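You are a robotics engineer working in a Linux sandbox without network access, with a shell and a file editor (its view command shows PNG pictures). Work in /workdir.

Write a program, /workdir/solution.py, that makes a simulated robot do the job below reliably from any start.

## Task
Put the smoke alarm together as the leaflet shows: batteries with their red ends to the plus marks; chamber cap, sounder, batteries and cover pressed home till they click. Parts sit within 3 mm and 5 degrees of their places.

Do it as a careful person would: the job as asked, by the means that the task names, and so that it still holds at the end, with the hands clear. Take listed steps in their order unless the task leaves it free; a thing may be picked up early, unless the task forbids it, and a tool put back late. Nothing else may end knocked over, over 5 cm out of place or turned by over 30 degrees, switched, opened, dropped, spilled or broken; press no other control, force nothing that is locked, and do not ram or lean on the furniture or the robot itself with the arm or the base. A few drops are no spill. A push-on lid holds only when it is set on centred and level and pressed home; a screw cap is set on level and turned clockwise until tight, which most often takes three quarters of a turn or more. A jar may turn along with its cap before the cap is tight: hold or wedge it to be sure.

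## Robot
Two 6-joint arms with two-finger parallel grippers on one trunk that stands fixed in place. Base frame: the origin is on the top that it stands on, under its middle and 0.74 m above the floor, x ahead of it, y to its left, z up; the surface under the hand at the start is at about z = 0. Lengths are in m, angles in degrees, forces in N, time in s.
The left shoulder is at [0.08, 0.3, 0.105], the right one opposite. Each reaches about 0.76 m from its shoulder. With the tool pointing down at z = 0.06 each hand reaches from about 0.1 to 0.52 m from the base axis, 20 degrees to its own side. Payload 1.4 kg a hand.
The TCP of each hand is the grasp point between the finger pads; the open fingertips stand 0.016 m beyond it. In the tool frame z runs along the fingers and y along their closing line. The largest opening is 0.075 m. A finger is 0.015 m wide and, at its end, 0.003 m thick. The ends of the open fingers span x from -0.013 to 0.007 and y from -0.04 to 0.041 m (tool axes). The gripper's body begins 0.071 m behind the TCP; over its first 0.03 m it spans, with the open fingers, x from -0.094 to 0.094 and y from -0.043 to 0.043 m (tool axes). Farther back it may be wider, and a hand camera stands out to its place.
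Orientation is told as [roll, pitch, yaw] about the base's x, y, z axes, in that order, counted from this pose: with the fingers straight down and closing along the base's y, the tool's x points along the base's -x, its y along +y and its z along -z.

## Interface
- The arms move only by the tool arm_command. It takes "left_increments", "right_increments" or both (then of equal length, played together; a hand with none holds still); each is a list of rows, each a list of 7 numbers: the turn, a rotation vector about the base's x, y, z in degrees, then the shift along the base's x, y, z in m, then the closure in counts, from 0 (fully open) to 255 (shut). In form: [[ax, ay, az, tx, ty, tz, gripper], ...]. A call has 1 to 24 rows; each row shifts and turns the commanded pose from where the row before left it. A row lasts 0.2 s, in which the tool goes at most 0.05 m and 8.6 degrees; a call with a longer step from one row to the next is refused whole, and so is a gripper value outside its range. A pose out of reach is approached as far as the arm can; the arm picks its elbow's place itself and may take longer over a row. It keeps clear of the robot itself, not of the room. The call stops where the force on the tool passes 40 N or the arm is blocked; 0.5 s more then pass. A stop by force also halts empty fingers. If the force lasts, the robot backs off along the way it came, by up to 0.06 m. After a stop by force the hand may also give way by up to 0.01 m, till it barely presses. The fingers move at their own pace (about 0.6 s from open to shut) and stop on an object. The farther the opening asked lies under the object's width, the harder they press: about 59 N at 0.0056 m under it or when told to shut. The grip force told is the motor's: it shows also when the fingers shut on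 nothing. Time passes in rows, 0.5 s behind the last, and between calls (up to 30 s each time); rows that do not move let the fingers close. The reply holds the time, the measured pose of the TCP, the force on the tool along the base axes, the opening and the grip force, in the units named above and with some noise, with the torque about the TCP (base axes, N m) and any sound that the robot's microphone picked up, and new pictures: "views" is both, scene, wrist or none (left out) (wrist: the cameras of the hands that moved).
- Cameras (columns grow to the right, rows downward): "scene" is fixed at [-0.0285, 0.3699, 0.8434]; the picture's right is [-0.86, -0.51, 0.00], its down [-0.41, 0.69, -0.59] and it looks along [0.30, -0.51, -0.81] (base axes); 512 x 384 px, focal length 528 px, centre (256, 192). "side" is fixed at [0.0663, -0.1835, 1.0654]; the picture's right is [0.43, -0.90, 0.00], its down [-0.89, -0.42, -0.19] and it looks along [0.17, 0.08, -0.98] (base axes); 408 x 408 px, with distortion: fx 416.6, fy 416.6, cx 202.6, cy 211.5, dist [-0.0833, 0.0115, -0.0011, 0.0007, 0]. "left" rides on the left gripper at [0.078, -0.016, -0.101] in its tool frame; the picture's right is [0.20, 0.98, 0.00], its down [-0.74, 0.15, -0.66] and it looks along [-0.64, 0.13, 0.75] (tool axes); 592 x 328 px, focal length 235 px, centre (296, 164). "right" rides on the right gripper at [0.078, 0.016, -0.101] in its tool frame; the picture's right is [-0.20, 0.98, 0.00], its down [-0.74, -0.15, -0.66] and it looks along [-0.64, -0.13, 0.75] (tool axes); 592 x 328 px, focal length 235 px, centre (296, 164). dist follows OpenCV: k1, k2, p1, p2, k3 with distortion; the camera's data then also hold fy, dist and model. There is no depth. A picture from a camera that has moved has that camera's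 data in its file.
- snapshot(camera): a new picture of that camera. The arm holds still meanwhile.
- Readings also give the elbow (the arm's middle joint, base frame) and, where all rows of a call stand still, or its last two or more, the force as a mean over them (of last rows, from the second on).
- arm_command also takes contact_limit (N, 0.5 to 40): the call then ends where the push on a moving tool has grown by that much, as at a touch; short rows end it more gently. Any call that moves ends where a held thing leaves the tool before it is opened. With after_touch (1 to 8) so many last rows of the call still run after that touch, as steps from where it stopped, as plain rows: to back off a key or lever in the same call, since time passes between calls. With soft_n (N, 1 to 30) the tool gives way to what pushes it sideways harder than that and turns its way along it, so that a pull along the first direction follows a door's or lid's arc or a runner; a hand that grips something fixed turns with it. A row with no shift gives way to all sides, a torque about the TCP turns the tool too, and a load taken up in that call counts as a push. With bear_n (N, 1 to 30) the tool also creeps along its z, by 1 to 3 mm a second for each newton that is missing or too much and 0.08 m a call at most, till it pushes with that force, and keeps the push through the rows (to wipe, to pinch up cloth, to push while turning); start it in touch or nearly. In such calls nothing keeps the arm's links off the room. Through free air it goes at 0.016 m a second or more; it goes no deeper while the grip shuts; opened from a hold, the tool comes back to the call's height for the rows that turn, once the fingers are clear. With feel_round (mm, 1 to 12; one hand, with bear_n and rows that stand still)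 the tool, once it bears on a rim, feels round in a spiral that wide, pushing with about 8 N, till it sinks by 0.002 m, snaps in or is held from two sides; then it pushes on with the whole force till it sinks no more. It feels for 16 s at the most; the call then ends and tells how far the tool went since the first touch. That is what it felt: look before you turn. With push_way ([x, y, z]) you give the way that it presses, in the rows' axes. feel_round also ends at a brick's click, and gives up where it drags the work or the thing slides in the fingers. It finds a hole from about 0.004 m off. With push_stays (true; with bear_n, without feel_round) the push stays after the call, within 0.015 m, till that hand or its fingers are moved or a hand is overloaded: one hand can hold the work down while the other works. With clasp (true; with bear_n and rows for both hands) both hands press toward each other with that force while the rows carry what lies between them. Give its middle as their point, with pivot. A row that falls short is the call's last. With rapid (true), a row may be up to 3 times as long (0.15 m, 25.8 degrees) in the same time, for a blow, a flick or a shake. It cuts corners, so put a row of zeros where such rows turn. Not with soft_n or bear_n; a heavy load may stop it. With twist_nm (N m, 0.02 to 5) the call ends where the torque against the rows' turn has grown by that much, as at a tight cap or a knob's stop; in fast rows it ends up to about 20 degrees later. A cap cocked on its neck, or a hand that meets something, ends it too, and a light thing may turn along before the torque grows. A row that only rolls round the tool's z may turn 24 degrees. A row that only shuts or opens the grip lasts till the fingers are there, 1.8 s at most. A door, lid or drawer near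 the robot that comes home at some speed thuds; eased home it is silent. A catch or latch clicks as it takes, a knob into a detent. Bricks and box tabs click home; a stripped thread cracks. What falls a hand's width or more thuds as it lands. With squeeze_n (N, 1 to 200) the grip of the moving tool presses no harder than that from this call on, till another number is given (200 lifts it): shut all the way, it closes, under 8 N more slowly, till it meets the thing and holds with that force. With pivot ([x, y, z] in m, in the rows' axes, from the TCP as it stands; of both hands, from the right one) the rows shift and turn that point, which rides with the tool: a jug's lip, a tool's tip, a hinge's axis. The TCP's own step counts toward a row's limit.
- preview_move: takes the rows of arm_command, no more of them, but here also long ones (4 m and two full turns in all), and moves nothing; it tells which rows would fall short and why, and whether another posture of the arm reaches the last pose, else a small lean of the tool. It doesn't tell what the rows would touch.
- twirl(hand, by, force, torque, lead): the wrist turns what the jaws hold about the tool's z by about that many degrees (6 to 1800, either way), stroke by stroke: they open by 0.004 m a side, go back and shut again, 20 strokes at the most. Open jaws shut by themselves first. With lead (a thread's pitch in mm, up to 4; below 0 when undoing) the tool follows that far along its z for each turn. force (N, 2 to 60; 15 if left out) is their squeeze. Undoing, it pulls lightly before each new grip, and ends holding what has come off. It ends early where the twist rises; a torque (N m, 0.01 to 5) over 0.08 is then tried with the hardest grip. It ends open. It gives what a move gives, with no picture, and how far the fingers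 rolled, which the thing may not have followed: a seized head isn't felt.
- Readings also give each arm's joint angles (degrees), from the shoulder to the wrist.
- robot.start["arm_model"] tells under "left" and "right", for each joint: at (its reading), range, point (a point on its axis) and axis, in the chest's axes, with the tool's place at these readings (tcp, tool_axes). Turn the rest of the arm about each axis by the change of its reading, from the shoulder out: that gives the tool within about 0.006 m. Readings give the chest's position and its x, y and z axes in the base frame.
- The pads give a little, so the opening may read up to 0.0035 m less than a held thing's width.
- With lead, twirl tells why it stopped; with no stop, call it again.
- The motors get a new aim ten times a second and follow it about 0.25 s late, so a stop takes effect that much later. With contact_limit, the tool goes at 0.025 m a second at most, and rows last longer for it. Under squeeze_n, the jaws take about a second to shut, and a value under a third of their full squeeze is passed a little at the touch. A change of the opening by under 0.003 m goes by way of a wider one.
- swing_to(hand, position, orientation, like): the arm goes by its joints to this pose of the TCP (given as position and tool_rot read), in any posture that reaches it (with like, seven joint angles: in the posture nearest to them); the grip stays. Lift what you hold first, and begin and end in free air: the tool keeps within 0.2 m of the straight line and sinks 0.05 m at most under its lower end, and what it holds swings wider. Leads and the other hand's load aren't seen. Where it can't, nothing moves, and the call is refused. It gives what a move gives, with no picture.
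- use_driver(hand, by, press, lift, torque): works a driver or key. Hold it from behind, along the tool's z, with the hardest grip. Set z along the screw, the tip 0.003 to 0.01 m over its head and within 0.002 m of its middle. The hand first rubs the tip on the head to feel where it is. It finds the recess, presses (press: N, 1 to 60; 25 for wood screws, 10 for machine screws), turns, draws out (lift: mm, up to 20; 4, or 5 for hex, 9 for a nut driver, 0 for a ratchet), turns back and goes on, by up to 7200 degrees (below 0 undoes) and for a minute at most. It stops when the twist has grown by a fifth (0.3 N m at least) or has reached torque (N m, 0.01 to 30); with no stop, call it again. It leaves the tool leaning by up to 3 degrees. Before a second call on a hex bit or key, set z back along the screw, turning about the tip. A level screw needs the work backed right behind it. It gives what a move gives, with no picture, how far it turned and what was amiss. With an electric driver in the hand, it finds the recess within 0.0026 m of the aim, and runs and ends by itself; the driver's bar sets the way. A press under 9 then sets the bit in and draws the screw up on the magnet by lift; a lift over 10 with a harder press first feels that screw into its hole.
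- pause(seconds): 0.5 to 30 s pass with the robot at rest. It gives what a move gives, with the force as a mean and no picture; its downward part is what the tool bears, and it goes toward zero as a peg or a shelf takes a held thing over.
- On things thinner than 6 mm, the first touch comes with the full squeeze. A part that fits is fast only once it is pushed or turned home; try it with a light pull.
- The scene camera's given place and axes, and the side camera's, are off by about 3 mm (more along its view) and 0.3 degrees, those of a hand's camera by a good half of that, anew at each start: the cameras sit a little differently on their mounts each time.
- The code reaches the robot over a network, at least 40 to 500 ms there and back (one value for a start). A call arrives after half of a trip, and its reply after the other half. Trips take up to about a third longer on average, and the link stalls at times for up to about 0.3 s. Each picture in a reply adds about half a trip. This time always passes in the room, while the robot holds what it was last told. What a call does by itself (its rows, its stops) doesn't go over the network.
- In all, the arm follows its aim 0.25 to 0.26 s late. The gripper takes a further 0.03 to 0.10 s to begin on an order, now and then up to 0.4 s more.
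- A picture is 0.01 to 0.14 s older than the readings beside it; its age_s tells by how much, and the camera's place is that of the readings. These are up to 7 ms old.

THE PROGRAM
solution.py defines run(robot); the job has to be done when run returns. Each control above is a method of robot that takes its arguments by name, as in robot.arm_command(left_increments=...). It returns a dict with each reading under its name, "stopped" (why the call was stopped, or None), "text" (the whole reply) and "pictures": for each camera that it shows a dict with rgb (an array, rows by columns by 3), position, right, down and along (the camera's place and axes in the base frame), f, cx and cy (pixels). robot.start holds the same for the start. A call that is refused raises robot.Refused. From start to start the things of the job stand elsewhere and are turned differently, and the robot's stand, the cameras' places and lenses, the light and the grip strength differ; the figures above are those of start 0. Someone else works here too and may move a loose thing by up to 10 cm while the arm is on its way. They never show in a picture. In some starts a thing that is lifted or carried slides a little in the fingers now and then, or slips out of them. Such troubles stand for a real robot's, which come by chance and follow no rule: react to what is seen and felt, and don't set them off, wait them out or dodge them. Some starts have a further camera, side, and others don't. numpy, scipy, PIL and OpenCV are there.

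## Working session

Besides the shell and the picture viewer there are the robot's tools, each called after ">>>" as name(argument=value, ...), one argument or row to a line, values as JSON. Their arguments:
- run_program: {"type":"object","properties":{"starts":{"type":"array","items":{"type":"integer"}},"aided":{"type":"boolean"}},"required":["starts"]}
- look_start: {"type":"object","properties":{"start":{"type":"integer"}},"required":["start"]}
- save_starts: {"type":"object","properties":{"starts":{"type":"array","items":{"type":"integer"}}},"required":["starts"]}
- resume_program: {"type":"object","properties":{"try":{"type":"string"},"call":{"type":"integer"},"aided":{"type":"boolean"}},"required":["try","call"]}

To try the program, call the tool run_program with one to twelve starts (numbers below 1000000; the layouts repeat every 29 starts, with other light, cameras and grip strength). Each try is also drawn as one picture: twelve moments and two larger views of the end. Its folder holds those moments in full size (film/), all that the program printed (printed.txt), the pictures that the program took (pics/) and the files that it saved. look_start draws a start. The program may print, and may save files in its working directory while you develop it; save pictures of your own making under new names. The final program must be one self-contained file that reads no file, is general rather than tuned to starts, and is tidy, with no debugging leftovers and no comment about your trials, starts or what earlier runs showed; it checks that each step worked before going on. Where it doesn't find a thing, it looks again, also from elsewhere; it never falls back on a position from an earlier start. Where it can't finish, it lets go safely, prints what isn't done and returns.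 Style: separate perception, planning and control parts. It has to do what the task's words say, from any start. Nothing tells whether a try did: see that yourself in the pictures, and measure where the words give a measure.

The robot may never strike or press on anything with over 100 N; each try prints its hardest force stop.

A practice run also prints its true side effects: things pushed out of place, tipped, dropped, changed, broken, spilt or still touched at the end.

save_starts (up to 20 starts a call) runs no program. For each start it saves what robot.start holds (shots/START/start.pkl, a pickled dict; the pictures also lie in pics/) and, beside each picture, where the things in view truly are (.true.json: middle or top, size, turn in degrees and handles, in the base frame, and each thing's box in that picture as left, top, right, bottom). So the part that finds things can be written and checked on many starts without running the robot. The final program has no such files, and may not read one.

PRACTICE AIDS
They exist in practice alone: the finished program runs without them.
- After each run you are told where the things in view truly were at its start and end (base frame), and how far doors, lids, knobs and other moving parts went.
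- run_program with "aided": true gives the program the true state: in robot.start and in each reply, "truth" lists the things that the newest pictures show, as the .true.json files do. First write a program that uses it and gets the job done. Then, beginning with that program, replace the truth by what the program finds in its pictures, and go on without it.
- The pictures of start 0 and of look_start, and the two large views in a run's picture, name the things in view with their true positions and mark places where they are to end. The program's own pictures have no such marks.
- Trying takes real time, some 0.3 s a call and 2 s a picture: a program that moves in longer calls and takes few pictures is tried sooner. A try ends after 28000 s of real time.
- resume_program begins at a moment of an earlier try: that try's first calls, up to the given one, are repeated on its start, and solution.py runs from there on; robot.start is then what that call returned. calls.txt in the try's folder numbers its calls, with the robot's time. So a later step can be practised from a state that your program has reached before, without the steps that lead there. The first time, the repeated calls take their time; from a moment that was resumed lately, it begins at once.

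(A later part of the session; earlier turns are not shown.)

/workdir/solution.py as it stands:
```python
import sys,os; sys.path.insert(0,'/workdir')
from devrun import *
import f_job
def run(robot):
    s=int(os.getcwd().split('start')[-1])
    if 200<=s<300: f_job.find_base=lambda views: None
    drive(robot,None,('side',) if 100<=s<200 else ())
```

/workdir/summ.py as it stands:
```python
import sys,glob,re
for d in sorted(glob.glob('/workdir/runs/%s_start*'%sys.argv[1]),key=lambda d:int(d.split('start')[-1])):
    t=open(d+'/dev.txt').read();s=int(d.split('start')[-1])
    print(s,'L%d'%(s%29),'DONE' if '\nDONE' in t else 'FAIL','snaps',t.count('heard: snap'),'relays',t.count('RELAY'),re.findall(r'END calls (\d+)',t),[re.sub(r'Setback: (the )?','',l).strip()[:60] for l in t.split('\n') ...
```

>>> run_program(
  starts=[343,345,342,151,344,346,347,325,333,339,203,328],
  aided=true,
)

```text
start 343: the program ran to its end; ended at 738 s after 396 calls; force stops 0; side effects: none; picture: runs/043_start343/film.png
truly, at the start (base frame, m): circuit board middle [0.227, 0.155, 0.013], turned -34.0 degrees; insect screen middle [0.398, 0.091, 0.005], turned 43.0 degrees; red test plunger middle [0.331, 0.16, 0.022], turned 16.0 degrees; chamber cap middle [0.418, 0.275, 0.006], turned -41.0 degrees; sounder middle [0.444, -0.017, 0.008], turned -58.0 degrees; blue battery middle [0.405, -0.239, 0.007], turned -23.0 degrees; blue battery middle [0.438, -0.163, 0.007], turned 38.0 degrees; alarm cover middle [0.19, -0.514, 0.027], turned -9.0 degrees; battery rest middle [0.265, -0.275, 0.006], turned -90.0 degrees; leaflet middle [0.598, -0.074, 0.133], turned -84.0 degrees
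truly, at the end (base frame, m): circuit board middle [0.321, -0.091, 0.043], turned -90.0 degrees; insect screen middle [0.321, -0.123, 0.042], turned 164.0 degrees; red test plunger middle [0.32, -0.091, 0.058], turned 44.0 degrees; chamber cap middle [0.321, -0.123, 0.053], turned -158.0 degrees; sounder middle [0.321, -0.059, 0.04], turned 61.0 degrees; blue battery middle [0.364, -0.09, 0.038], turned -91.0 degrees; blue battery middle [0.276, -0.09, 0.037], turned -90.0 degrees; alarm cover middle [0.32, -0.09, 0.049], turned 111.0 degrees; battery rest middle [0.265, -0.275, 0.006], turned -90.0 degrees
Setback: the chamber cap is not where it was.
Setback: the cover seems to be out of reach.

start 345: the program ran to its end; ended at 630 s after 362 calls; force stops 0; side effects: none; picture: runs/043_start345/film.png
truly, at the start (base frame, m): circuit board middle [0.189, 0.417, 0.013], turned 86.0 degrees; insect screen middle [0.317, 0.401, 0.005], turned 105.0 degrees; red test plunger middle [0.409, 0.572, 0.022], turned -89.0 degrees; chamber cap middle [0.192, 0.587, 0.006], turned -168.0 degrees; sounder middle [0.251, 0.463, 0.008], turned -40.0 degrees; blue battery middle [0.371, -0.231, 0.007], turned -173.0 degrees; blue battery middle [0.068, 0.084, 0.007], turned -36.0 degrees; alarm cover middle [0.427, -0.065, 0.027], turned -4.0 degrees; battery rest middle [0.265, 0.025, 0.006], turned -90.0 degrees
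truly, at the end (base frame, m): circuit board middle [0.321, 0.21, 0.043], turned -90.0 degrees; insect screen middle [0.32, 0.178, 0.042], turned 30.0 degrees; red test plunger middle [0.32, 0.21, 0.058], turned 60.0 degrees; chamber cap middle [0.321, 0.178, 0.053], turned 88.0 degrees; sounder middle [0.321, 0.242, 0.04], turned -53.0 degrees; blue battery middle [0.364, 0.21, 0.037], turned -89.0 degrees; alarm cover middle [0.32, 0.21, 0.049], turned -140.0 degrees; battery rest middle [0.265, 0.025, 0.006], turned -90.0 degrees; white pizza box lid flap middle [0.21, -0.682, 0.002], turned to 0.0 degrees (shut 90.0, open 0.0)
truly, parts that move: white pizza box lid flap turns from 90 (shut) to 0 (open) degrees: 0 at the start, 0 to 0 on the way, 0 at the end

start 342: the program ran to its end; ended at 626 s after 338 calls; force stops 0; side effects: none; picture: runs/043_start342/film.png
truly, at the start (base frame, m): circuit board middle [0.064, -0.152, 0.013], turned -73.0 degrees; insect screen middle [0.464, 0.055, 0.005], turned 71.0 degrees; red test plunger middle [0.1, 0.056, 0.022], turned 21.0 degrees; chamber cap middle [0.314, -0.085, 0.006], turned 51.0 degrees; sounder middle [0.301, 0.055, 0.008], turned -112.0 degrees; blue battery middle [0.141, -0.52, 0.007], turned -115.0 degrees; alarm cover middle [0.298, -0.62, 0.027], turned -118.0 degrees; leaflet middle [0.585, -0.225, 0.133], turned -82.0 degrees; battery rest middle [0.265, -0.425, 0.006], turned -90.0 degrees
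truly, at the end (base frame, m): circuit board middle [0.321, -0.241, 0.043], turned -90.0 degrees; insect screen middle [0.321, -0.273, 0.042], turned 11.0 degrees; red test plunger middle [0.32, -0.24, 0.058], turned 0.0 degrees; chamber cap middle [0.321, -0.273, 0.053], turned 20.0 degrees; sounder middle [0.321, -0.209, 0.04], turned -89.0 degrees; blue battery middle [0.276, -0.24, 0.037], turned -90.0 degrees; alarm cover middle [0.32, -0.24, 0.049], turned -13.0 degrees; battery rest middle [0.265, -0.425, 0.006], turned -90.0 degrees; leaflet middle [0.585, -0.225, 0.133], turned -82.0 degrees
Setback: the right hand met something.
Setback: the circuit board slipped out of the fingers.
Setback: the right hand met something.
Setback: the sounder is not where it was.

start 151: the program ran to its end; ended at 673 s after 364 calls; force stops 0; side effects: none; picture: runs/043_start151/film.png
truly, at the start (base frame, m): circuit board middle [0.27, 0.459, 0.013], turned -135.0 degrees; insect screen middle [0.428, 0.546, 0.005], turned -104.0 degrees; red test plunger middle [0.175, 0.555, 0.022], turned 122.0 degrees; chamber cap middle [0.159, 0.258, 0.006], turned -84.0 degrees; sounder middle [0.161, 0.13, 0.008], turned -7.0 degrees; blue battery middle [0.364, 0.013, 0.013], turned -179.0 degrees; blue battery middle [0.146, -0.088, 0.007], turned -91.0 degrees; alarm cover middle [0.401, -0.19, 0.027], turned -18.0 degrees; leaflet middle [0.587, 0.28, 0.133], turned -78.0 degrees; battery rest middle [0.332, 0.04, 0.006], turned -84.0 degrees; white pizza box lid flap middle [0.21, -0.682, 0.002], turned to 0.0 degrees (shut 90.0, open 0.0)
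truly, at the end (base frame, m): circuit board middle [0.319, 0.21, 0.043], turned -90.0 degrees; insect screen middle [0.319, 0.177, 0.042], turned 180.0 degrees; red test plunger middle [0.319, 0.21, 0.058], turned -44.0 degrees; sounder middle [0.319, 0.242, 0.04], turned 83.0 degrees; blue battery middle [0.364, 0.21, 0.037], turned -90.0 degrees; blue battery middle [0.276, 0.21, 0.038], turned -89.0 degrees; alarm cover middle [0.32, 0.21, 0.049], turned 42.0 degrees; battery rest middle [0.332, 0.04, 0.006], turned -84.0 degrees; white pizza box lid flap middle [0.21, -0.682, 0.002], turned to 0.0 degrees (shut 90.0, open 0.0); leaflet middle [0.587, 0.28, 0.133], turned -78.0 degrees
truly, parts that move: white pizza box lid flap turns from 90 (shut) to 0 (open) degrees: 0 at the start, 0 to 0 on the way, 0 at the end

start 344: the program ran to its end; ended at 620 s after 339 calls; force stops 0; side effects: none; picture: runs/043_start344/film.png
truly, at the start (base frame, m): circuit board middle [0.181, 0.184, 0.013], turned -10.0 degrees; insect screen middle [0.09, -0.034, 0.005], turned -92.0 degrees; red test plunger middle [0.105, -0.111, 0.022], turned 139.0 degrees; chamber cap middle [0.153, -0.17, 0.006], turned 112.0 degrees; sounder middle [0.305, -0.008, 0.008], turned -19.0 degrees; blue battery middle [0.356, -0.494, 0.007], turned 14.0 degrees; blue battery middle [0.421, -0.475, 0.007], turned -60.0 degrees; alarm cover middle [0.266, -0.632, 0.027], turned -90.0 degrees; battery rest middle [0.265, -0.425, 0.006], turned -90.0 degrees; leaflet middle [0.623, -0.183, 0.133], turned -88.0 degrees
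truly, at the end (base frame, m): circuit board middle [0.321, -0.241, 0.043], turned -90.0 degrees; insect screen middle [0.32, -0.273, 0.042], turned -107.0 degrees; red test plunger middle [0.32, -0.24, 0.058], turned 140.0 degrees; chamber cap middle [0.32, -0.273, 0.053], turned 97.0 degrees; sounder middle [0.321, -0.209, 0.04], turned -34.0 degrees; blue battery middle [0.276, -0.24, 0.037], turned -90.0 degrees; blue battery middle [0.364, -0.24, 0.037], turned -90.0 degrees; alarm cover middle [0.32, -0.24, 0.049], turned 32.0 degrees; battery rest middle [0.265, -0.425, 0.006], turned -90.0 degrees
Setback: there is no room for the hand at the circuit board.
Setback: there is no room for the hand at the insect screen.

start 346: the program ran to its end; ended at 618 s after 347 calls; force stops 0; side effects: none; picture: runs/043_start346/film.png
truly, at the start (base frame, m): circuit board middle [0.131, 0.013, 0.013], turned 37.0 degrees; insect screen middle [0.124, 0.155, 0.005], turned 37.0 degrees; red test plunger middle [0.483, -0.114, 0.022], turned 115.0 degrees; chamber cap middle [0.393, 0.068, 0.006], turned -75.0 degrees; sounder middle [0.344, 0.005, 0.008], turned 21.0 degrees; blue battery middle [0.453, -0.271, 0.007], turned 96.0 degrees; blue battery middle [0.161, -0.226, 0.007], turned 51.0 degrees; alarm cover middle [0.417, -0.421, 0.027], turned -91.0 degrees; battery rest middle [0.265, -0.375, 0.006], turned -90.0 degrees; leaflet middle [0.621, -0.228, 0.133], turned -93.0 degrees
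truly, at the end (base frame, m): circuit board middle [0.321, -0.191, 0.043], turned -90.0 degrees; insect screen middle [0.32, -0.223, 0.042], turned 143.0 degrees; red test plunger middle [0.32, -0.191, 0.058], turned 98.0 degrees; chamber cap middle [0.321, -0.223, 0.053], turned -14.0 degrees; sounder middle [0.321, -0.159, 0.04], turned 7.0 degrees; blue battery middle [0.364, -0.19, 0.037], turned -90.0 degrees; blue battery middle [0.276, -0.19, 0.037], turned -91.0 degrees; alarm cover middle [0.32, -0.19, 0.049], turned -16.0 degrees; battery rest middle [0.265, -0.375, 0.006], turned -90.0 degrees; leaflet middle [0.621, -0.228, 0.133], turned -93.0 degrees
Setback: the circuit board is not where it was.
Setback: there is no free way for the right arm.

start 347: the program ran to its end; ended at 640 s after 366 calls; force stops 0; side effects: none; picture: runs/043_start347/film.png
truly, at the start (base frame, m): circuit board middle [0.196, -0.042, 0.013], turned 16.0 degrees; insect screen middle [0.138, -0.236, 0.005], turned -102.0 degrees; red test plunger middle [0.362, -0.018, 0.022], turned 175.0 degrees; chamber cap middle [0.255, 0.137, 0.006], turned 111.0 degrees; sounder middle [0.435, 0.211, 0.008], turned -53.0 degrees; blue battery middle [0.145, -0.387, 0.007], turned -102.0 degrees; blue battery middle [0.448, -0.386, 0.007], turned -101.0 degrees; alarm cover middle [0.243, -0.559, 0.027], turned 81.0 degrees; leaflet middle [0.588, -0.266, 0.133], turned -91.0 degrees; battery rest middle [0.265, -0.375, 0.006], turned -90.0 degrees
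truly, at the end (base frame, m): circuit board middle [0.321, -0.191, 0.043], turned -90.0 degrees; insect screen middle [0.321, -0.222, 0.042], turned -28.0 degrees; red test plunger middle [0.321, -0.19, 0.058], turned -151.0 degrees; chamber cap middle [0.321, -0.223, 0.053], turned 155.0 degrees; sounder middle [0.321, -0.159, 0.04], turned -129.0 degrees; blue battery middle [0.276, -0.19, 0.037], turned -90.0 degrees; blue battery middle [0.364, -0.19, 0.037], turned -90.0 degrees; alarm cover middle [0.32, -0.19, 0.049], turned -159.0 degrees; battery rest middle [0.265, -0.375, 0.006], turned -90.0 degrees; leaflet middle [0.588, -0.266, 0.133], turned -91.0 degrees
Setback: the circuit board lies otherwise than thought.

start 325: the program ran to its end; ended at 683 s after 361 calls; force stops 0; side effects: none; picture: runs/043_start325/film.png
truly, at the start (base frame, m): circuit board middle [0.27, 0.459, 0.013], turned -135.0 degrees; insect screen middle [0.428, 0.546, 0.005], turned -104.0 degrees; red test plunger middle [0.175, 0.555, 0.022], turned 122.0 degrees; chamber cap middle [0.159, 0.258, 0.006], turned -84.0 degrees; sounder middle [0.161, 0.13, 0.008], turned -7.0 degrees; blue battery middle [0.364, 0.013, 0.013], turned -179.0 degrees; blue battery middle [0.146, -0.088, 0.007], turned -91.0 degrees; alarm cover middle [0.401, -0.19, 0.027], turned -18.0 degrees; leaflet middle [0.587, 0.28, 0.133], turned -78.0 degrees; battery rest middle [0.332, 0.04, 0.006], turned -84.0 degrees
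truly, at the end (base frame, m): circuit board middle [0.319, 0.21, 0.043], turned -90.0 degrees; insect screen middle [0.318, 0.177, 0.042], turned -180.0 degrees; red test plunger middle [0.32, 0.21, 0.058], turned -45.0 degrees; chamber cap middle [0.319, 0.178, 0.053], turned -129.0 degrees; sounder middle [0.319, 0.242, 0.04], turned 82.0 degrees; blue battery middle [0.364, 0.21, 0.037], turned -91.0 degrees; alarm cover middle [0.32, 0.21, 0.049], turned 42.0 degrees; battery rest middle [0.334, 0.041, 0.006], turned -88.0 degrees; white pizza box lid flap middle [0.21, -0.682, 0.002], turned to 0.0 degrees (shut 90.0, open 0.0); leaflet middle [0.587, 0.28, 0.133], turned -78.0 degrees
truly, parts that move: white pizza box lid flap turns from 90 (shut) to 0 (open) degrees: 0 at the start, 0 to 0 on the way, 0 at the end

start 333: the program ran to its end; ended at 486 s after 304 calls; force stops 0; side effects: none; picture: runs/043_start333/film.png
truly, at the start (base frame, m): circuit board middle [0.298, -0.008, 0.013], turned -21.0 degrees; insect screen middle [0.125, -0.17, 0.005], turned 54.0 degrees; red test plunger middle [0.184, 0.115, 0.022], turned -47.0 degrees; chamber cap middle [0.408, -0.063, 0.006], turned -72.0 degrees; sounder middle [0.307, -0.084, 0.008], turned -126.0 degrees; blue battery middle [0.144, -0.269, 0.007], turned -21.0 degrees; blue battery middle [0.452, -0.335, 0.007], turned -131.0 degrees; alarm cover middle [0.414, -0.497, 0.027], turned -86.0 degrees; battery rest middle [0.265, -0.425, 0.006], turned -90.0 degrees; leaflet middle [0.622, -0.217, 0.133], turned -93.0 degrees
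truly, at the end (base frame, m): circuit board middle [0.32, -0.241, 0.043], turned -90.0 degrees; insect screen middle [0.319, -0.273, 0.042], turned -21.0 degrees; red test plunger middle [0.319, -0.24, 0.058], turned 59.0 degrees; chamber cap middle [0.32, -0.273, 0.053], turned -88.0 degrees; sounder middle [0.32, -0.209, 0.04], turned -140.0 degrees; blue battery middle [0.364, -0.24, 0.037], turned -90.0 degrees; alarm cover middle [0.32, -0.24, 0.049], turned 35.0 degrees; battery rest middle [0.265, -0.425, 0.006], turned -90.0 degrees

start 339: the program ran to its end; ended at 691 s after 328 calls; force stops 0; side effects: none; picture: runs/043_start339/film.png
truly, at the start (base frame, m): circuit board middle [0.184, 0.497, 0.013], turned -13.0 degrees; insect screen middle [0.38, 0.492, 0.005], turned 24.0 degrees; red test plunger middle [0.263, 0.356, 0.022], turned -156.0 degrees; chamber cap middle [0.176, 0.22, 0.006], turned 33.0 degrees; sounder middle [0.286, 0.545, 0.008], turned -167.0 degrees; blue battery middle [0.372, -0.036, 0.011], turned -115.0 degrees; blue battery middle [0.149, 0.024, 0.007], turned 140.0 degrees; alarm cover middle [0.224, -0.164, 0.027], turned 102.0 degrees; leaflet middle [0.551, 0.267, 0.133], turned -87.0 degrees; battery rest middle [0.371, 0.019, 0.006], turned -114.0 degrees
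truly, at the end (base frame, m): circuit board middle [0.32, 0.209, 0.043], turned -90.0 degrees; insect screen middle [0.32, 0.177, 0.042], turned -65.0 degrees; red test plunger middle [0.32, 0.209, 0.058], turned 100.0 degrees; chamber cap middle [0.32, 0.177, 0.053], turned 18.0 degrees; sounder middle [0.32, 0.241, 0.04], turned 178.0 degrees; blue battery middle [0.364, 0.21, 0.037], turned -89.0 degrees; blue battery middle [0.276, 0.21, 0.037], turned -90.0 degrees; alarm cover middle [0.32, 0.21, 0.049], turned 132.0 degrees; leaflet middle [0.551, 0.267, 0.133], turned -87.0 degrees; white pizza box lid flap middle [0.21, -0.682, 0.002], turned to 0.0 degrees (shut 90.0, open 0.0); battery rest middle [0.371, 0.019, 0.006], turned -114.0 degrees
truly, parts that move: white pizza box lid flap turns from 90 (shut) to 0 (open) degrees: 0 at the start, 0 to 0 on the way, 0 at the end

start 203: the program ran to its end; ended at 615 s after 350 calls; force stops 0; side effects: none; picture: runs/043_start203/film.png
truly, at the start (base frame, m): circuit board middle [0.252, -0.23, 0.013], turned 44.0 degrees; insect screen middle [0.095, -0.014, 0.005], turned 168.0 degrees; red test plunger middle [0.225, 0.164, 0.022], turned -65.0 degrees; chamber cap middle [0.202, 0.113, 0.006], turned 44.0 degrees; sounder middle [0.397, 0.027, 0.008], turned -58.0 degrees; blue battery middle [0.286, -0.334, 0.007], turned 104.0 degrees; blue battery middle [0.531, -0.083, 0.007], turned 51.0 degrees; alarm cover middle [0.594, -0.237, 0.027], turned 132.0 degrees; battery rest middle [0.382, -0.219, 0.006], turned -45.0 degrees; leaflet middle [0.529, 0.136, 0.133], turned -46.0 degrees
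truly, at the end (base frame, m): circuit board middle [0.291, -0.049, 0.043], turned -45.0 degrees; insect screen middle [0.315, -0.072, 0.042], turned 137.0 degrees; red test plunger middle [0.291, -0.05, 0.058], turned -63.0 degrees; chamber cap middle [0.313, -0.072, 0.053], turned 88.0 degrees; sounder middle [0.268, -0.027, 0.04], turned 46.0 degrees; blue battery middle [0.259, -0.081, 0.037], turned -46.0 degrees; blue battery middle [0.321, -0.018, 0.037], turned -46.0 degrees; alarm cover middle [0.29, -0.049, 0.049], turned 116.0 degrees; battery rest middle [0.382, -0.219, 0.006], turned -45.0 degrees; leaflet middle [0.529, 0.136, 0.133], turned -46.0 degrees
Setback: the right camera cannot make out the base.

start 328: the program ran to its end; ended at 684 s after 399 calls; force stops 0; side effects: none; picture: runs/043_start328/film.png
truly, at the start (base frame, m): circuit board middle [0.161, 0.153, 0.013], turned -129.0 degrees; insect screen middle [0.295, 0.195, 0.005], turned 163.0 degrees; red test plunger middle [0.249, 0.293, 0.022], turned -24.0 degrees; chamber cap middle [0.397, 0.113, 0.006], turned 151.0 degrees; sounder middle [0.392, -0.249, 0.008], turned 65.0 degrees; blue battery middle [0.442, -0.24, 0.007], turned -104.0 degrees; blue battery middle [0.154, -0.021, 0.007], turned 61.0 degrees; alarm cover middle [0.432, -0.52, 0.027], turned 161.0 degrees; battery rest middle [0.265, -0.275, 0.006], turned -90.0 degrees; leaflet middle [0.591, -0.14, 0.133], turned -89.0 degrees
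truly, at the end (base frame, m): circuit board middle [0.321, -0.091, 0.043], turned -90.0 degrees; insect screen middle [0.322, -0.122, 0.042], turned 90.0 degrees; red test plunger middle [0.32, -0.09, 0.058], turned -120.0 degrees; chamber cap middle [0.321, -0.123, 0.053], turned 137.0 degrees; sounder middle [0.321, -0.059, 0.04], turned 94.0 degrees; blue battery middle [0.364, -0.09, 0.037], turned -91.0 degrees; blue battery middle [0.276, -0.09, 0.037], turned -91.0 degrees; alarm cover middle [0.32, -0.09, 0.049], turned 146.0 degrees; battery rest middle [0.265, -0.275, 0.006], turned -90.0 degrees; leaflet middle [0.591, -0.14, 0.133], turned -89.0 degrees
Setback: the cover seems to be out of reach.
```

```bash
cd /workdir && cp tmp/built_v3.py solution.py; python3 summ.py 043; for d in runs/043_start*; do echo $d; awk '/===== battery/{b=1} /===== cover/{b=0} b' $d/dev.txt | grep -E "press|snap|look battery.*true|seated" | cut -c1-170; done | head -230
```

```text
151 L6 DONE snaps 5 relays 2 ['364'] [] []
203 L0 DONE snaps 5 relays 1 ['350'] ['7 right camera cannot make out the base'] []
325 L6 DONE snaps 5 relays 1 ['361'] [] []
328 L9 DONE snaps 5 relays 3 ['399'] ['357 cover seems to be out of reach'] []
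333 L14 DONE snaps 5 relays 0 ['304'] [] []
339 L20 DONE snaps 5 relays 1 ['328'] [] []
342 L23 DONE snaps 5 relays 1 ['338'] ['24 right hand met something', '40 circuit board slipped out of the fingers', '56 right hand met something', '162 sounder is not where it was'] ['! 23 arm_command None ["right hand out of reach, approached as far as the arm can: row 7 (row 7: the arm would', '! 39 arm_command stopped in row 8 (right hand): the held thing left the tool; the commanded pose is now the me', '! 55 arm_command None ["right hand out of reach, approached as far as the arm can: row 1 (row 1: the arm would']
343 L24 DONE snaps 5 relays 2 ['396'] ['138 chamber cap is not where it was', '350 cover seems to be out of reach'] []
344 L25 DONE snaps 5 relays 1 ['339'] ['69 there is no room for the hand at the circuit board', '101 there is no room for the hand at the insect screen'] []
345 L26 DONE snaps 5 relays 1 ['362'] [] []
346 L27 DONE snaps 5 relays 1 ['347'] ['23 circuit board is not where it was', '60 there is no free way for the right arm'] ['! 60 preview_move None ["right hand would fall short: row 24 (row 24: the arm would meet the robot\'s body; sho']
347 L28 DONE snaps 5 relays 1 ['366'] ['22 circuit board lies otherwise than thought'] []
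runs/043_start151
240    press 6 [ 0.38  0.75  5.83  0.99 -0.13 -0.48] F [ 2.6 -1.5  7. ]
   ! 241 arm_command None ['heard: snap']
241    press 10 [-0.21  0.32  2.24  0.29 -0.21 -0.26] F [1.1 0.2 5.8]
242    press 14 [-0.55  0.43  0.68  0.3   0.09 -0.16] F [-1.1  0.5 11.8]
243    press 18 [-0.92 -1.16 -0.53  0.19 -0.11 -0.36] F [ 1.8 -0.4 19.6]
245    seated [ 0.25  0.21  1.28  0.83 -0.53 -0.63] F [-0.9  1.4  1.1]
248 look battery [ 0.63 -1.24 -0.6   0.5   0.02  0.07] 0.76 true [43.9 -0.1 37. ] yaw -90.0 tilt 12 span [29. 46.]
274    press 6 [-0.79  0.95  6.95  0.64  0.19  0.29] F [-1.6  2.   2.9]
   ! 275 arm_command None ['heard: snap']
275    press 10 [-0.95  0.94  3.74  0.53 -0.1   0.34] F [3.2 0.4 7.1]
276    press 14 [-1.3   1.28  2.89  0.64  0.29  0.27] F [-1.3  1.  13.3]
277    press 18 [-1.44  1.12  2.63  0.43 -0.2   0.26] F [ 2.2 -1.  16. ]
279    seated [-0.17  1.9   3.72  0.47 -0.5   0.6 ] F [ 1.5 -0.1  2.2]
282 look battery [ 0.2  -0.16  1.66 -0.13  0.01  0.49] 0.73 true [-44.1  -0.5  38. ] yaw -89.0 tilt 3 span [30. 46.]
runs/043_start203
   ! 263 arm_command None ['heard: snap']
263    press 6 [-0.42  1.4   2.51  0.49  0.56 -0.05] F [-1.9 -2.2  4.5]
264    press 10 [ 0.03  2.03  2.19  0.52  0.19 -0.01] F [-1.4 -2.1  9.7]
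265    press 14 [-0.23  2.34  1.38  0.63  0.01 -0.04] F [ 0.2 -1.1 12.1]
266    press 18 [-0.28  2.56  0.6   0.7   0.39 -0.09] F [-1.4 -1.7 17.3]
268    seated [0.34 2.75 2.52 0.47 0.54 0.06] F [-1.4 -0.2  2.4]
271 look battery [-0.47  0.42  1.29 -0.24 -0.24 -0.28] 0.54 true [44.1  0.9 37. ] yaw -46.0 tilt 11 span [29. 46.]
303    press 6 [-0.65  1.06  3.85  0.5   0.42  0.2 ] F [1.1 0.8 5.5]
   ! 304 arm_command None ['heard: snap']
304    press 10 [-0.9   1.21  0.54  0.31  0.19  0.01] F [ 0.7 -0.8  8.9]
305    press 14 [-1.02 -0.2  -0.53  0.41  0.3  -0.2 ] F [-0.9  0.6 16.9]
306    press 18 [-1.29  0.79 -1.13  0.29  0.39  0.11] F [-1.3 -0.9 19.6]
308    seated [-0.48 -0.5   0.18  2.31 -0.25 -0.74] F [-1.8 -2.   3.9]
311 look battery [-0.2  -0.91 -0.34 -0.04 -0.07 -1.17] 0.73 true [-44.3  -0.1  37. ] yaw -46.0 tilt 0 span [30. 44.]
runs/043_start325
   ! 210 arm_command None ['heard: snap']
215    press 6 [-1.    2.09 -2.23  0.83  0.28  0.34] F [0.7 0.3 9. ]
216    press 10 [-1.35  2.23 -2.92  0.93  0.37  0.24] F [-0.9 -0.1 14. ]
217    press 14 [-1.66  2.23 -3.21  0.93  0.37  0.24] F [-1.2  0.7 15.7]
218    press 18 [-2.12  3.12 -4.3   0.94  0.47  0.34] F [ 0.4 -0.7 20.8]
220    seated [-0.75  2.08 -1.72  1.45  0.14  0.08] F [-0.3  0.   2.7]
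223 look battery [-0.1  -0.52  1.83 -0.13 -0.   -0.23] 0.85 true [44.  -0.2 37. ] yaw -91.0 tilt 12 span [29. 46.]
   ! 265 arm_command None ['heard: snap']
265    press 6 [0.45 0.51 4.82 0.18 0.15 0.08] F [ 0.9 -0.8  5.3]
266    press 10 [-0.57 -0.52  3.02  0.17  0.05 -0.1 ] F [ 1.4 -0.1  9.6]
267    press 14 [-0.82 -0.21  2.24  0.18  0.15 -0.02] F [ 0.4 -0.9 13.7]
268    press 18 [-0.73  0.08  1.85  0.18  0.15  0.08] F [-0.3  0.4 19.4]
270    seated [ 0.42  0.27  2.42  0.12 -0.2   0.14] F [-0.7 -0.1  1.9]
273 look battery [ 0.38  0.08  2.12 -0.4   0.01  0.07] 0.77 true [-44.   -0.3  37. ] yaw -90.0 tilt 5 span [29. 45.]
runs/043_start328
288    press 6 [-0.03 -0.17  4.95  0.31  0.02  0.35] F [-0.7 -0.6  4.9]
   ! 289 arm_command None ['heard: snap']
289    press 10 [-0.58  0.21  0.46  0.13  0.33  0.23] F [-1.6 -1.5  7.9]
290    press 14 [-1.5   1.14 -0.34  0.41  0.02  0.35] F [ 1.7 -0.2 14.3]
291    press 18 [-0.71  0.47 -0.77  0.32  0.13  0.24] F [-2.8 -1.  16.9]
293    seated [-0.16  0.55  0.19  0.98 -0.06  0.77] F [1.9 1.  2.1]
296 look battery [ 0.18  0.01  0.85  0.82  0.01 -0.36] 0.80 true [45.9 -0.3 37. ] yaw -91.0 tilt 3 span [29. 45.]
348    press 6 [-0.56  0.74  5.    0.45 -0.05  0.2 ] F [-0.9 -0.7  6.2]
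   ! 349 arm_command None ['heard: snap']
349    press 10 [-0.3   0.19  0.51  0.29  0.46 -0.03] F [-0.8 -0.3  7.9]
350    press 14 [-1.64  1.06  0.12  0.38  0.45  0.28] F [ 0.6 -0.5 15.7]
351    press 18 [-1.75  1.03 -0.1   0.28  0.46  0.27] F [ 0.8 -0.4 17.5]
353    seated [-0.06  0.35  0.7   0.71  0.26  0.52] F [1.2 0.8 1.7]
356 look battery [ 0.39 -0.47  1.48  0.14  0.01 -1.26] 0.77 true [-42.1   0.   37. ] yaw -91.0 tilt 12 span [28. 46.]
runs/043_start333
217    press 6 [ 0.12 -0.01  5.55 -0.06  0.09  0.3 ] F [ 0.2 -0.4  4.3]
   ! 218 arm_command None ['heard: snap']
218    press 10 [-0.24  0.12  0.68 -0.06  0.19  0.3 ] F [ 1.4 -0.7  7.3]
219    press 14 [-0.13  0.28  0.2   0.15 -0.2   0.3 ] F [ 2.3  0.6 13.8]
220    press 18 [-0.17 -0.23 -0.42  0.14  0.2   0.2 ] F [-1.3 -0.4 16.7]
222    seated [ 0.17  0.07  0.52 -0.05  0.02  0.73] F [ 0.1 -0.8  0.6]
225 look battery [ 0.24 -0.31  1.32  0.2   0.01  0.34] 0.82 true [43.8 -0.6 37. ] yaw -90.0 tilt 4 span [29. 45.]
256    press 6 [-0.04 -1.2   5.42 -0.32 -0.02  0.11] F [ 0.6 -1.3  4.9]
   ! 257 arm_command None ['heard: snap']
257    press 10 [-0.79 -1.4   1.41 -0.62  0.27 -0.05] F [ 1.1 -0.1  7.9]
258    press 14 [-0.56 -2.32  0.23 -0.62  0.18 -0.46] F [-0.7  0.3 14.6]
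259    press 18 [-0.95 -1.74 -0.17 -0.72  0.07 -0.18] F [ 1.7 -0.7 19.5]
261    seated [ 0.01 -0.36  0.92  0.2  -0.28 -0.11] F [ 2.4 -2.   0.4]
264 look battery [-0.29 -1.23 -0.96  0.13 -0.01 -0.37] 0.86 true [-44.2  -0.2  37. ] yaw -90.0 tilt 5 span [29. 45.]
runs/043_start339
200    press 6 [-0.19  0.25  5.65  0.6   0.08 -0.03] F [ 2.3 -1.1  5.4]
   ! 201 arm_command None ['heard: snap']
201    press 10 [-0.54 -0.21  1.52  0.21  0.29  0.04] F [1.2 0.3 7.4]
202    press 14 [-0.72  0.11  1.04  0.21  0.19  0.05] F [ 1.5 -0.6 12.9]
203    press 18 [-1.24 -0.71  0.44  0.2   0.19 -0.05] F [ 0.2  0.6 18.3]
205    seated [-0.12  0.36  1.55  0.55 -0.21 -0.03] F [-0.9  1.3  1.2]
208 look battery [ 0.32 -1.44 -0.7   0.53  0.01  0.59] 0.76 true [43.6  0.2 37. ] yaw -89.0 tilt 4 span [29. 45.]
   ! 238 arm_command None ['heard: snap']
242    press 6 [-0.25  0.35  0.5   0.58  0.21 -0.16] F [-1.   0.9  8. ]
243    press 10 [ 0.02  0.74  0.31  0.47 -0.28 -0.05] F [ 1.3  0.1 11. ]
244    press 14 [-0.28  0.9  -0.01  0.68  0.31 -0.06] F [-1.6  1.3 16.2]
245    press 18 [-0.27  1.3  -0.39  0.66 -0.29 -0.04] F [ 0.4  1.1 19.1]
247    seated [-0.09  0.24  0.39  0.53 -0.34  0.04] F [-0.5  2.6  3.2]
250 look battery [-0.1   0.05  0.94  0.9   0.01  0.35] 0.80 true [-44.4   1.1  37. ] yaw -90.0 tilt 3 span [30. 45.]
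runs/043_start342
254    press 6 [-0.22  1.69  4.98  0.43  0.13  0.16] F [-0.1  0.1  6.7]
   ! 255 arm_command None ['heard: snap']
255    press 10 [-0.67  1.13  0.32  0.25  0.73  0.06] F [ 0.4 -0.2  8.4]
256    press 14 [-0.55  1.77 -0.19  0.43  0.33  0.16] F [ 1.1  0.8 13.5]
257    press 18 [-0.68  1.91 -0.7   0.62 -0.28  0.16] F [ 1.5  0.2 17. ]
259    seated [-0.18  0.96  0.28  0.78 -0.48  0.85] F [ 0.2 -0.2  1.5]
262 look battery [0.01 0.66 0.44 1.06 0.   0.03] 0.82 true [43.7 -1.5 37. ] yaw -90.0 tilt 0 span [30. 45.]
   ! 294 arm_command None ['heard: snap']
294    press 6 [-0.51  0.09  3.55 -0.3   0.55  0.08] F [ 1.1 -0.4  5.7]
295    press 10 [-0.66  0.03  2.49 -0.42 -0.24  0.09] F [ 1.  -1.1  8.3]
296    press 14 [-0.77 -1.04  1.87 -0.39  0.65 -0.02] F [-0.5  0.1 11.6]
297    press 18 [-0.38 -0.38  1.13 -0.41  0.05  0.09] F [ 0.2  0.7 15.5]
299    seated [-0.1   0.74  1.88 -0.14 -0.09 -0.15] F [-1.1 -0.9  0.5]
302 look battery [-0.34 -0.78 -0.07  0.12 -0.01 -0.07] 0.88 true [-44.3  -1.2  37. ] yaw -90.0 tilt 1 span [30. 45.]
runs/043_start343
   ! 303 arm_command None ['heard: snap']
303    press 6 [-0.71 -0.34  1.39 -0.07  0.45  0.21] F [-1.1 -0.6  5.8]
304    press 10 [-0.53 -0.82  1.09  0.03  0.15  0.17] F [ 1.7  1.7 11.6]
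305    press 14 [-1.8  -0.82 -0.21 -0.17  0.35  0.3 ] F [-1.3 -1.3 15.1]
306    press 18 [-2.15 -1.75 -0.7  -0.27  0.54  0.23] F [-1.  -0.7 18.9]
308    seated [-0.1   0.06  1.71  0.52 -0.1   0.48] F [-0.4  0.   1. ]
311 look battery [-0.88 -1.15 -0.56 -0.31 -0.03 -0.3 ] 0.69 true [44.3 -0.1 38. ] yaw -91.0 tilt 3 span [30. 46.]
341    press 6 [-1.11  0.3   3.05  0.26  0.24 -0.09] F [-0.7 -1.3  5.7]
   ! 342 arm_command None ['heard: snap']
342    press 10 [-1.17  0.39 -0.46 -0.05  0.63 -0.1 ] F [-1.8 -0.7  8.2]
343    press 14 [-1.86  1.14 -0.88  0.26  0.04 -0.09] F [ 2.   2.3 14.6]
344    press 18 [-0.99  0.24 -1.87 -0.04  0.43 -0.2 ] F [-1.5 -2.1 17.6]
346    seated [-0.54  0.27 -0.17 -0.31  0.18 -0.21] F [0.1 0.8 3.6]
349 look battery [-0.34 -0.16  1.08  0.08 -0.01 -0.62] 0.78 true [-43.7   0.   37. ] yaw -90.0 tilt 11 span [29. 46.]
runs/043_start344
255    press 6 [-0.08  0.95  6.08  0.15 -0.06 -0.07] F [-0.8  1.1  5.2]
   ! 256 arm_command None ['heard: snap']
256    press 10 [-0.66  0.12  1.36  0.13  0.64 -0.21] F [0.9 0.7 7.7]
257    press 14 [-0.36  0.11  0.61  0.15  0.14 -0.18] F [ 2.1  0.9 12.2]
258    press 18 [-0.93  0.62  0.04  0.15 -0.16  0.03] F [-0.9  0.2 18.4]
260    seated [ 0.14  0.82  1.44  0.76 -0.55  0.02] F [ 0.5 -0.3  1.3]
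263 look battery [-0.28 -0.52 -0.14  0.27 -0.01 -0.05] 0.85 true [44.3 -0.2 37. ] yaw -90.0 tilt 6 span [29. 45.]
290    press 6 [-0.49  0.62  5.54  0.34  0.25  0.13] F [-0.4 -0.9  4.4]
   ! 291 arm_command None ['heard: snap']
291    press 10 [-1.06  0.44  1.43  0.04  0.15  0.32] F [1.5 0.2 8.2]
292    press 14 [-0.75 -0.48  0.64  0.05  0.15  0.02] F [-0.7  1.7 16. ]
293    press 18 [-1.31  0.13  0.13  0.04  0.24  0.32] F [ 0.8 -0.1 18.9]
295    seated [-0.25  0.47  1.24  0.28 -0.06 -0.05] F [ 2.2 -0.4  3.2]
298 look battery [-0.43 -0.73 -0.28  0.36 -0.01 -0.01] 0.88 true [-43.7   0.7  37. ] yaw -90.0 tilt 3 span [30. 45.]
runs/043_start345
   ! 257 arm_command None ['heard: snap']
257    press 6 [ 0.13 -1.96  1.51 -0.22 -0.33  0.14] F [ 2.8 -1.5  5. ]
258    press 10 [-0.39 -1.86  0.82 -0.32 -0.32  0.04] F [ 1.1 -2.1 10.9]
259    press 14 [-0.44 -2.15  0.32 -0.31 -0.22  0.14] F [-0.4 -0.3 12.4]
260    press 18 [-0.78 -2.08 -1.07 -0.51 -0.22  0.04] F [ 0.8 -1.8 19.2]
262    seated [ 0.44 -1.14  0.5  -0.25 -0.65 -0.07] F [ 0.5 -0.7  1.6]
265 look battery [ 0.47 -1.26  0.52  0.63  0.02  0.54] 0.79 true [43.  -0.1 37. ] yaw -89.0 tilt 14 span [28. 46.]
310    press 6 [-0.05 -0.78  4.03 -0.02 -0.02 -0.02] F [-0.1 -1.2  5.5]
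   ! 311 arm_command None ['heard: snap']
311    press 10 [-0.27 -1.14  1.65 -0.01  0.18  0.07] F [ 0.  -0.6  9.5]
312    press 14 [-0.05 -0.93  1.43 -0.32 -0.21  0.19] F [ 1.7 -2.8 11.5]
313    press 18 [-0.5  -0.84  0.24 -0.42 -0.11  0.18] F [-0.9 -1.8 17.5]
315    seated [ 0.34 -0.77  1.36 -0.26 -0.46 -0.01] F [ 0.6 -3.1  2.8]
318 look battery [ 0.42 -1.19  0.69  0.24  0.01  0.49] 0.73 true [-45.    0.4  37. ] yaw -89.0 tilt 3 span [30. 45.]
runs/043_start346
   ! 233 arm_command None ['heard: snap']
236    press 6 [-0.31 -1.58 -1.3  -0.2  -0.04  0.28] F [-0.5 -0.3  4.9]
237    press 10 [-0.37 -1.47 -2.   -0.41  0.07  0.19] F [-1.9 -1.6  9. ]
238    press 14 [-0.38 -1.78 -3.   -0.41 -0.03  0.19] F [-0.6 -1.4 14.3]
239    press 18 [-0.81 -1.6  -3.69 -0.41 -0.03  0.29] F [-0.2 -1.3 19.6]
241    seated [ 0.33 -1.44 -1.39 -0.12 -0.42  0.15] F [ 0.6 -1.3  3. ]
244 look battery [ 0.18 -0.74 -0.96  0.31  0.01 -0.04] 0.79 true [44.9 -0.6 37. ] yaw -90.0 tilt 3 span [30. 45.]
300    press 6 [ 0.6   0.15  5.27 -0.18 -0.6   0.06] F [4.  0.3 5.3]
   ! 301 arm_command None ['heard: snap']
301    press 10 [-0.23 -0.64  1.86 -0.36 -0.18 -0.25] F [ 0.9 -1.4  9.1]
302    press 14 [ 0.05 -0.94  0.98 -0.36 -0.19 -0.25] F [-0.3 -0.2 14.4]
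303    press 18 [-1.38 -0.57 -0.03 -0.62  0.44 -0.08] F [-1.9 -1.5 17.6]
305    seated [ 0.45  0.37  1.84 -0.04 -0.07 -0.65] F [ 0.1 -0.4  1.8]
308 look battery [ 0.01 -1.41 -0.68  0.33  0.   -0.96] 0.75 true [-43.1   0.1  37. ] yaw -91.0 tilt 10 span [29. 46.]
runs/043_start347
270    press 6 [-0.02  0.2   6.3  -0.22  0.02  0.13] F [2.1 0.4 5.1]
   ! 271 arm_command None ['heard: snap']
271    press 10 [-1.32  0.02  1.55 -0.62  0.32  0.21] F [1.1 0.3 7. ]
272    press 14 [-0.59 -0.9   1.08 -0.61  0.22  0.01] F [ 1.9 -0.4 12.6]
273    press 18 [-0.75 -0.99  0.62 -0.52  0.02  0.02] F [ 0.7  0.  15.4]
275    seated [-0.11  0.3   1.39  0.38 -0.14  0.47] F [-1.6 -1.9  0.6]
278 look battery [-0.59 -0.61  0.17  0.16 -0.02 -0.33] 0.79 true [44.9  0.1 37. ] yaw -90.0 tilt 1 span [30. 45.]
   ! 310 arm_command None ['heard: snap']
314    press 6 [-0.47  0.3   1.78  0.2   0.17  0.03] F [-1.7 -3.4  8.1]
315    press 10 [-0.51 -0.04  1.47  0.1   0.27  0.02] F [ 1.1 -0.6 12.9]
316    press 14 [-0.81 -0.07  1.35 -0.    0.27  0.02] F [ 0.7 -1.7 15.9]
317    press 18 [-1.02 -0.38  0.56 -0.    0.27  0.02] F [-0.2 -1.6 18.2]
319    seated [-0.44  0.67  1.46  0.3   0.01 -0.04] F [-1.  -1.1  0.8]
322 look battery [-0.6  -0.39  0.01  0.08 -0.02 -0.26] 0.80 true [-43.1   0.2  37. ] yaw -90.0 tilt 0 span [30. 45.]
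```

```bash
cd /workdir && sed -n 1,75p runs/043_start342/dev.txt | cut -c1-260
```

```text
18 calibrated right [ 0.03  0.59  1.06 -0.53 -0.19 -1.39  2.1   0.34  3.92 -0.28 -0.93] [ 320.31 -238.64] 0.16121750843191154
18 stock first board:7/0(t0.7,d17) screen:6(t0.8,d10) cap:5(t0.8,d5) sounder:4(t0.7,d24) plunger:9(t0.8,d22) battery:14/1(t0.7,d12) battery:None cover:11(t0.9,d13) rest:1(t0.8,d5) leaflet:4
checkpoint 18
===== circuit board
18 t=51 cpu=31 PLAN right circuit board final from [-249.   88.   -0.] to [ 0.  0. 31.] merit 8.8 open 55 tips [  0. -32.  12.] cost 5.0
22 stock hover board:4/0(t0.8,d4) screen:6(t0.8,d10) cap:5(t0.8,d5) sounder:4(t0.7,d24) plunger:9(t0.8,d22) battery:14/1(t0.7,d12) battery:3/-1(t0.5,d5) cover:11(t0.9,d13) rest:1(t0.8,d5) leaflet:?
22 look circuit board [-0.09  0.51  1.28 -0.06  0.33 -0.71] 0.94 
   ! 23 arm_command None ["right hand out of reach, approached as far as the arm can: row 7 (row 7: the arm would meet the robot's body; short by 0.006 m and 0.0 degrees)"]
24 Setback: the right hand met something 
25 t=78 cpu=76 PLAN right circuit board RELAY from [-260.   86.    1.] to [-140.  245.    0.] merit 20.9 open 34 tips [ 0. 32.  3.] cost 4.0
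29 stock hover board:2/0(t0.8,d4) screen:6(t0.8,d10) cap:5(t0.8,d5) sounder:4(t0.7,d24) plunger:4(t0.8,d6) battery:14/1(t0.7,d12) battery:2/2(t0.6,d5) cover:11(t0.9,d13) rest:1(t0.8,d5) leaflet:?
29 look circuit board [-0.46  0.69  0.26 -0.04  0.06 -0.74] 0.94 
31 look circuit board [ 0.33 -0.9   0.02 -0.04 -0.08 -0.05] 0.93 
33 look circuit board [ 0.79 -0.7   0.19  0.02  0.02 -0.27] 0.91 
37  hold [-0.56 -0.37 -0.26  0.05 -0.22 -0.3 ] 0.87 at [  3.6  -32.37  18.13] open 8.2 true [-242.   118.3   30. ] yaw -73.0 tilt 0 span [17. 43.]
   ! 39 arm_command stopped in row 8 (right hand): the held thing left the tool; the commanded pose is now the measured one ['stopped in row 8 (right hand): the held thing left the tool; the commanded pose is now the measured one']
40 Setback: the circuit board slipped out of the fingers 
44 t=138 cpu=91 PLAN right circuit board final from [-241.  132.   -0.] to [ 0.  0. 31.] merit 19.4 open 55 tips [  0. -32.  12.] cost 0.0
48 stock hover board:0/0(t0.6,d4) screen:6(t0.5,d10) cap:1(t0.6,d7) sounder:4(t0.7,d24) plunger:4(t0.8,d6) battery:14/1(t0.7,d12) battery:1/4(t0.6,d5) cover:11(t0.9,d13) rest:1(t0.8,d5) leaflet:?
48 look circuit board [-1.33  1.87  0.82 -0.19  0.1  -0.02] 0.94 
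50 look circuit board [-1.13 -0.51 -0.18  0.04 -0.08  0.19] 0.95 
52 look circuit board [-0.28 -0.36  0.03  0.09  0.07 -0.02] 0.93 
   ! 55 arm_command None ["right hand out of reach, approached as far as the arm can: row 1 (row 1: the arm would meet the robot's body; short by 0.004 m and 2.0 degrees)"]
56 Setback: the right hand met something 
57 t=167 cpu=99 PLAN right circuit board final from [-252.  131.    1.] to [ 0.  0. 31.] merit 17.9 open 55 tips [  0. -32.  12.] cost 2.0
61 stock hover board:1/5(t0.7,d4) screen:6(t0.5,d10) cap:1(t0.6,d7) sounder:4(t0.7,d24) plunger:4(t0.8,d6) battery:14/1(t0.7,d12) battery:3/0(t0.8,d4) cover:11(t0.9,d13) rest:1(t0.8,d5) leaflet:?
61 look circuit board [-2.96  0.11  0.35  0.28  0.56  5.47] 0.95 
63 look circuit board [ 0.52 -0.89 -0.21  0.02  0.12 -0.15] 0.93 
65 look circuit board [ 0.93 -0.5   0.26  0.04  0.23 -0.23] 0.89 
69  hold [ 0.05 -0.21 -0.15 -0.07 -0.   -0.32] 0.88 at [-24.49 -16.31  27.22] open 29.7 true [-247.   129.3   31. ] yaw -77.0 tilt 0 span [18. 43.]
72  hold [-0.08 -0.03  0.22  0.04  0.04  0.1 ] 0.78 at [-24.57 -16.34  27.44] open 29.7 true [-0.3  2.6 63. ] yaw -89.0 tilt 0 span [50. 76.]
72  bearings [ 0.4   1.57  0.43 -0.19  0.17  0.29]
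74  hold [-0.2  -0.02  0.28  0.05 -0.04 -0.02] 0.78 at [-24.77 -16.37  27.71] open 29.7 true [-0.3 -0.4 55. ] yaw -90.0 tilt 0 span [42. 68.]
74  bearings [-0.24  0.28 -0.01 -0.06 -0.03  0.03]
78    lower [-0.32 -0.24  7.26  0.14  0.03 -0.13] F [ 0.4 -0.5 -0.2]
79    lower [-1.37 -0.6   2.2   0.17  0.39 -0.13] F [-2.3  0.7 -0.4]
80    lower [-0.29  0.53  0.18  0.13  0.26 -0.03] F [ 1.3 -0.9  3.1]
81  hold [-0.22 -0.06  0.18  0.04 -0.1  -0.01] 0.78 at [-24.99 -16.43  27.89] open 29.7 true [ 0.7 -1.4 43. ] yaw -90.0 tilt 0 span [30. 56.]
81  bearings [ 0.73 -1.02  0.17 -0.03 -0.03 -0.17]
81    seated [ 0.49 -0.28  0.16  0.21  0.24 -0.19] F [1.2 0.1 1.5]
84  bearings [-0.91  1.02 -0.51 -0.07 -0.35  0.15]
84 look circuit board [ 0.3  -0.07  0.12  0.12 -0.13 -0.24] 0.85 true [ 0.7 -1.4 43. ] yaw -90.0 tilt 0 span [30. 56.]
checkpoint 84
===== insect screen
84 t=219 cpu=109 PLAN right insect screen final from [148. 298.   0.] to [  0. -32.  38.] merit 9.2 open 62 tips [0. 0. 2.] cost 6.0
89 stock hover screen:5(t0.7,d4) cap:1(t0.6,d7) sounder:4(t0.7,d24) plunger:4(t0.8,d6) battery:14/1(t0.7,d12) battery:431/55(t0.8,d4) cover:11(t0.9,d13) rest:?(t0.8,d5) leaflet:4
89 look insect screen [-1.23 -0.28  2.26  0.12 -0.5  -0.  ] 0.91 
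91 look insect screen [-0.55 -0.54 -0.82 -0.01 -0.15 -0.  ] 0.96 
93 look insect screen [ 0.   -0.28  0.69  0.12 -0.17  0.  ] 0.96 
102  hold [-0.95 -0.38 -0.25 -0.06 -0.16  0.  ] 1.00 at [ 3.83 -0.38 17.99] open 36.7 true [145.5 293.2  27. ] yaw 71.0 tilt 1 span [21. 32.]
106  hold [ 0.16 -0.01 -0.19 -0.01 -0.23  0.  ] 0.78 at [ 3.99 -0.4  17.8 ] open 36.7 true [  0.6 -32.4  72. ] yaw 12.0 tilt 1 span [67. 77.]
106  bearings [ 0.35  0.48 -0.21  0.25  0.36  0.15]
108  hold [ 0.01  0.01 -0.06 -0.03  0.08  0.  ] 0.83 at [ 3.99 -0.39 17.74] open 36.7 true [  0.6 -34.4  64. ] yaw 12.0 tilt 0 span [59. 69.]
108  bearings [ 0.12 -0.05 -0.11  0.05  0.12  0.08]
110    lower [-0.72  0.1  18.81  0.2  -0.   -0.2 ] F [-0.2  0.4  1.3]
111    lower [ 0.83  0.19 17.31  0.18 -0.28 -0.23] F [-0.3  0.   0.7]
112    lower [-0.47  0.24 15.03  0.12 -0.07 -0.3 ] F [-0.2  0.1  1.4]
113    lower [-0.68 -0.02 11.57  0.03  0.48  0.23] F [0.1 0.1 1.5]
114    lower [-0.37 -0.32  8.16  0.13 -0.07  0.1 ] F [0.6 0.5 0.2]
115    lower [-0.04  0.31  6.48 -0.    0.07  0.23] F [-0.7  0.1  0.7]
116    lower [ 0.2  -0.27  3.69  0.07  0.14  0.23] F [0.3 0.6 0.8]
117    lower [-0.46 -0.21  1.01  0.07  0.13 -0.07] F [0.7 1.1 4.1]
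118  hold [-0.02 -0.03 -0.28  0.01 -1.26 -0.  ] 0.40 at [ 3.97 -0.42 17.46] open 36.7 true [  0.6 -34.4  42. ] yaw 11.0 tilt 0 span [37. 47.]
118  bearings [ 0.67  0.39  0.05 -0.07 -0.1  -0.1 ]
118    seated [ 0.23  0.15  1.07  0.    0.03 -0.17] F [0.3 1.1 2.8]
121  bearings [-0.49 -0.11 -0.2   0.03  0.17 -0.05]
121 look insect screen [-0.08  0.37 -0.79 -0.01  0.07 -0.  ] 0.61 true [  0.6 -34.4  42. ] yaw 11.0 tilt 0 span [37. 47.]
checkpoint 121
===== chamber cap
121 t=278 cpu=119 PLAN right chamber cap final from [ -5. 154.   0.] to [  0. -32.  47.] merit 18.4 open 62 tips [0.  0.  3.5] cost 0.0
125 stock hover cap:4(t0.9,d4) sounder:5(t0.8,d5) plunger:4(t0.8,d6) battery:14/1(t0.7,d12) battery:431/55(t0.8,d4) cover:11(t0.9,d13) rest:1(t0.8,d5) leaflet:5
125 look chamber cap [ 0.31 -0.08 -0.6   0.03 -0.02  0.  ] 1.00 
127 look chamber cap [-0.24 -0.57 -0.06  0.01  0.11  0.  ] 0.98 
129 look chamber cap [ 0.07 -0.3  -0.23  0.05  0.09  0.  ] 0.95 
133  hold [ 0.38 -0.48 -0.08 -0.02 -0.03 -0.  ] 0.98 at [ 2.78 -0.47 18.91] open 36.5 true [ -6.9 152.7  21. ] yaw 51.0 tilt 0 span [16. 27.]
```

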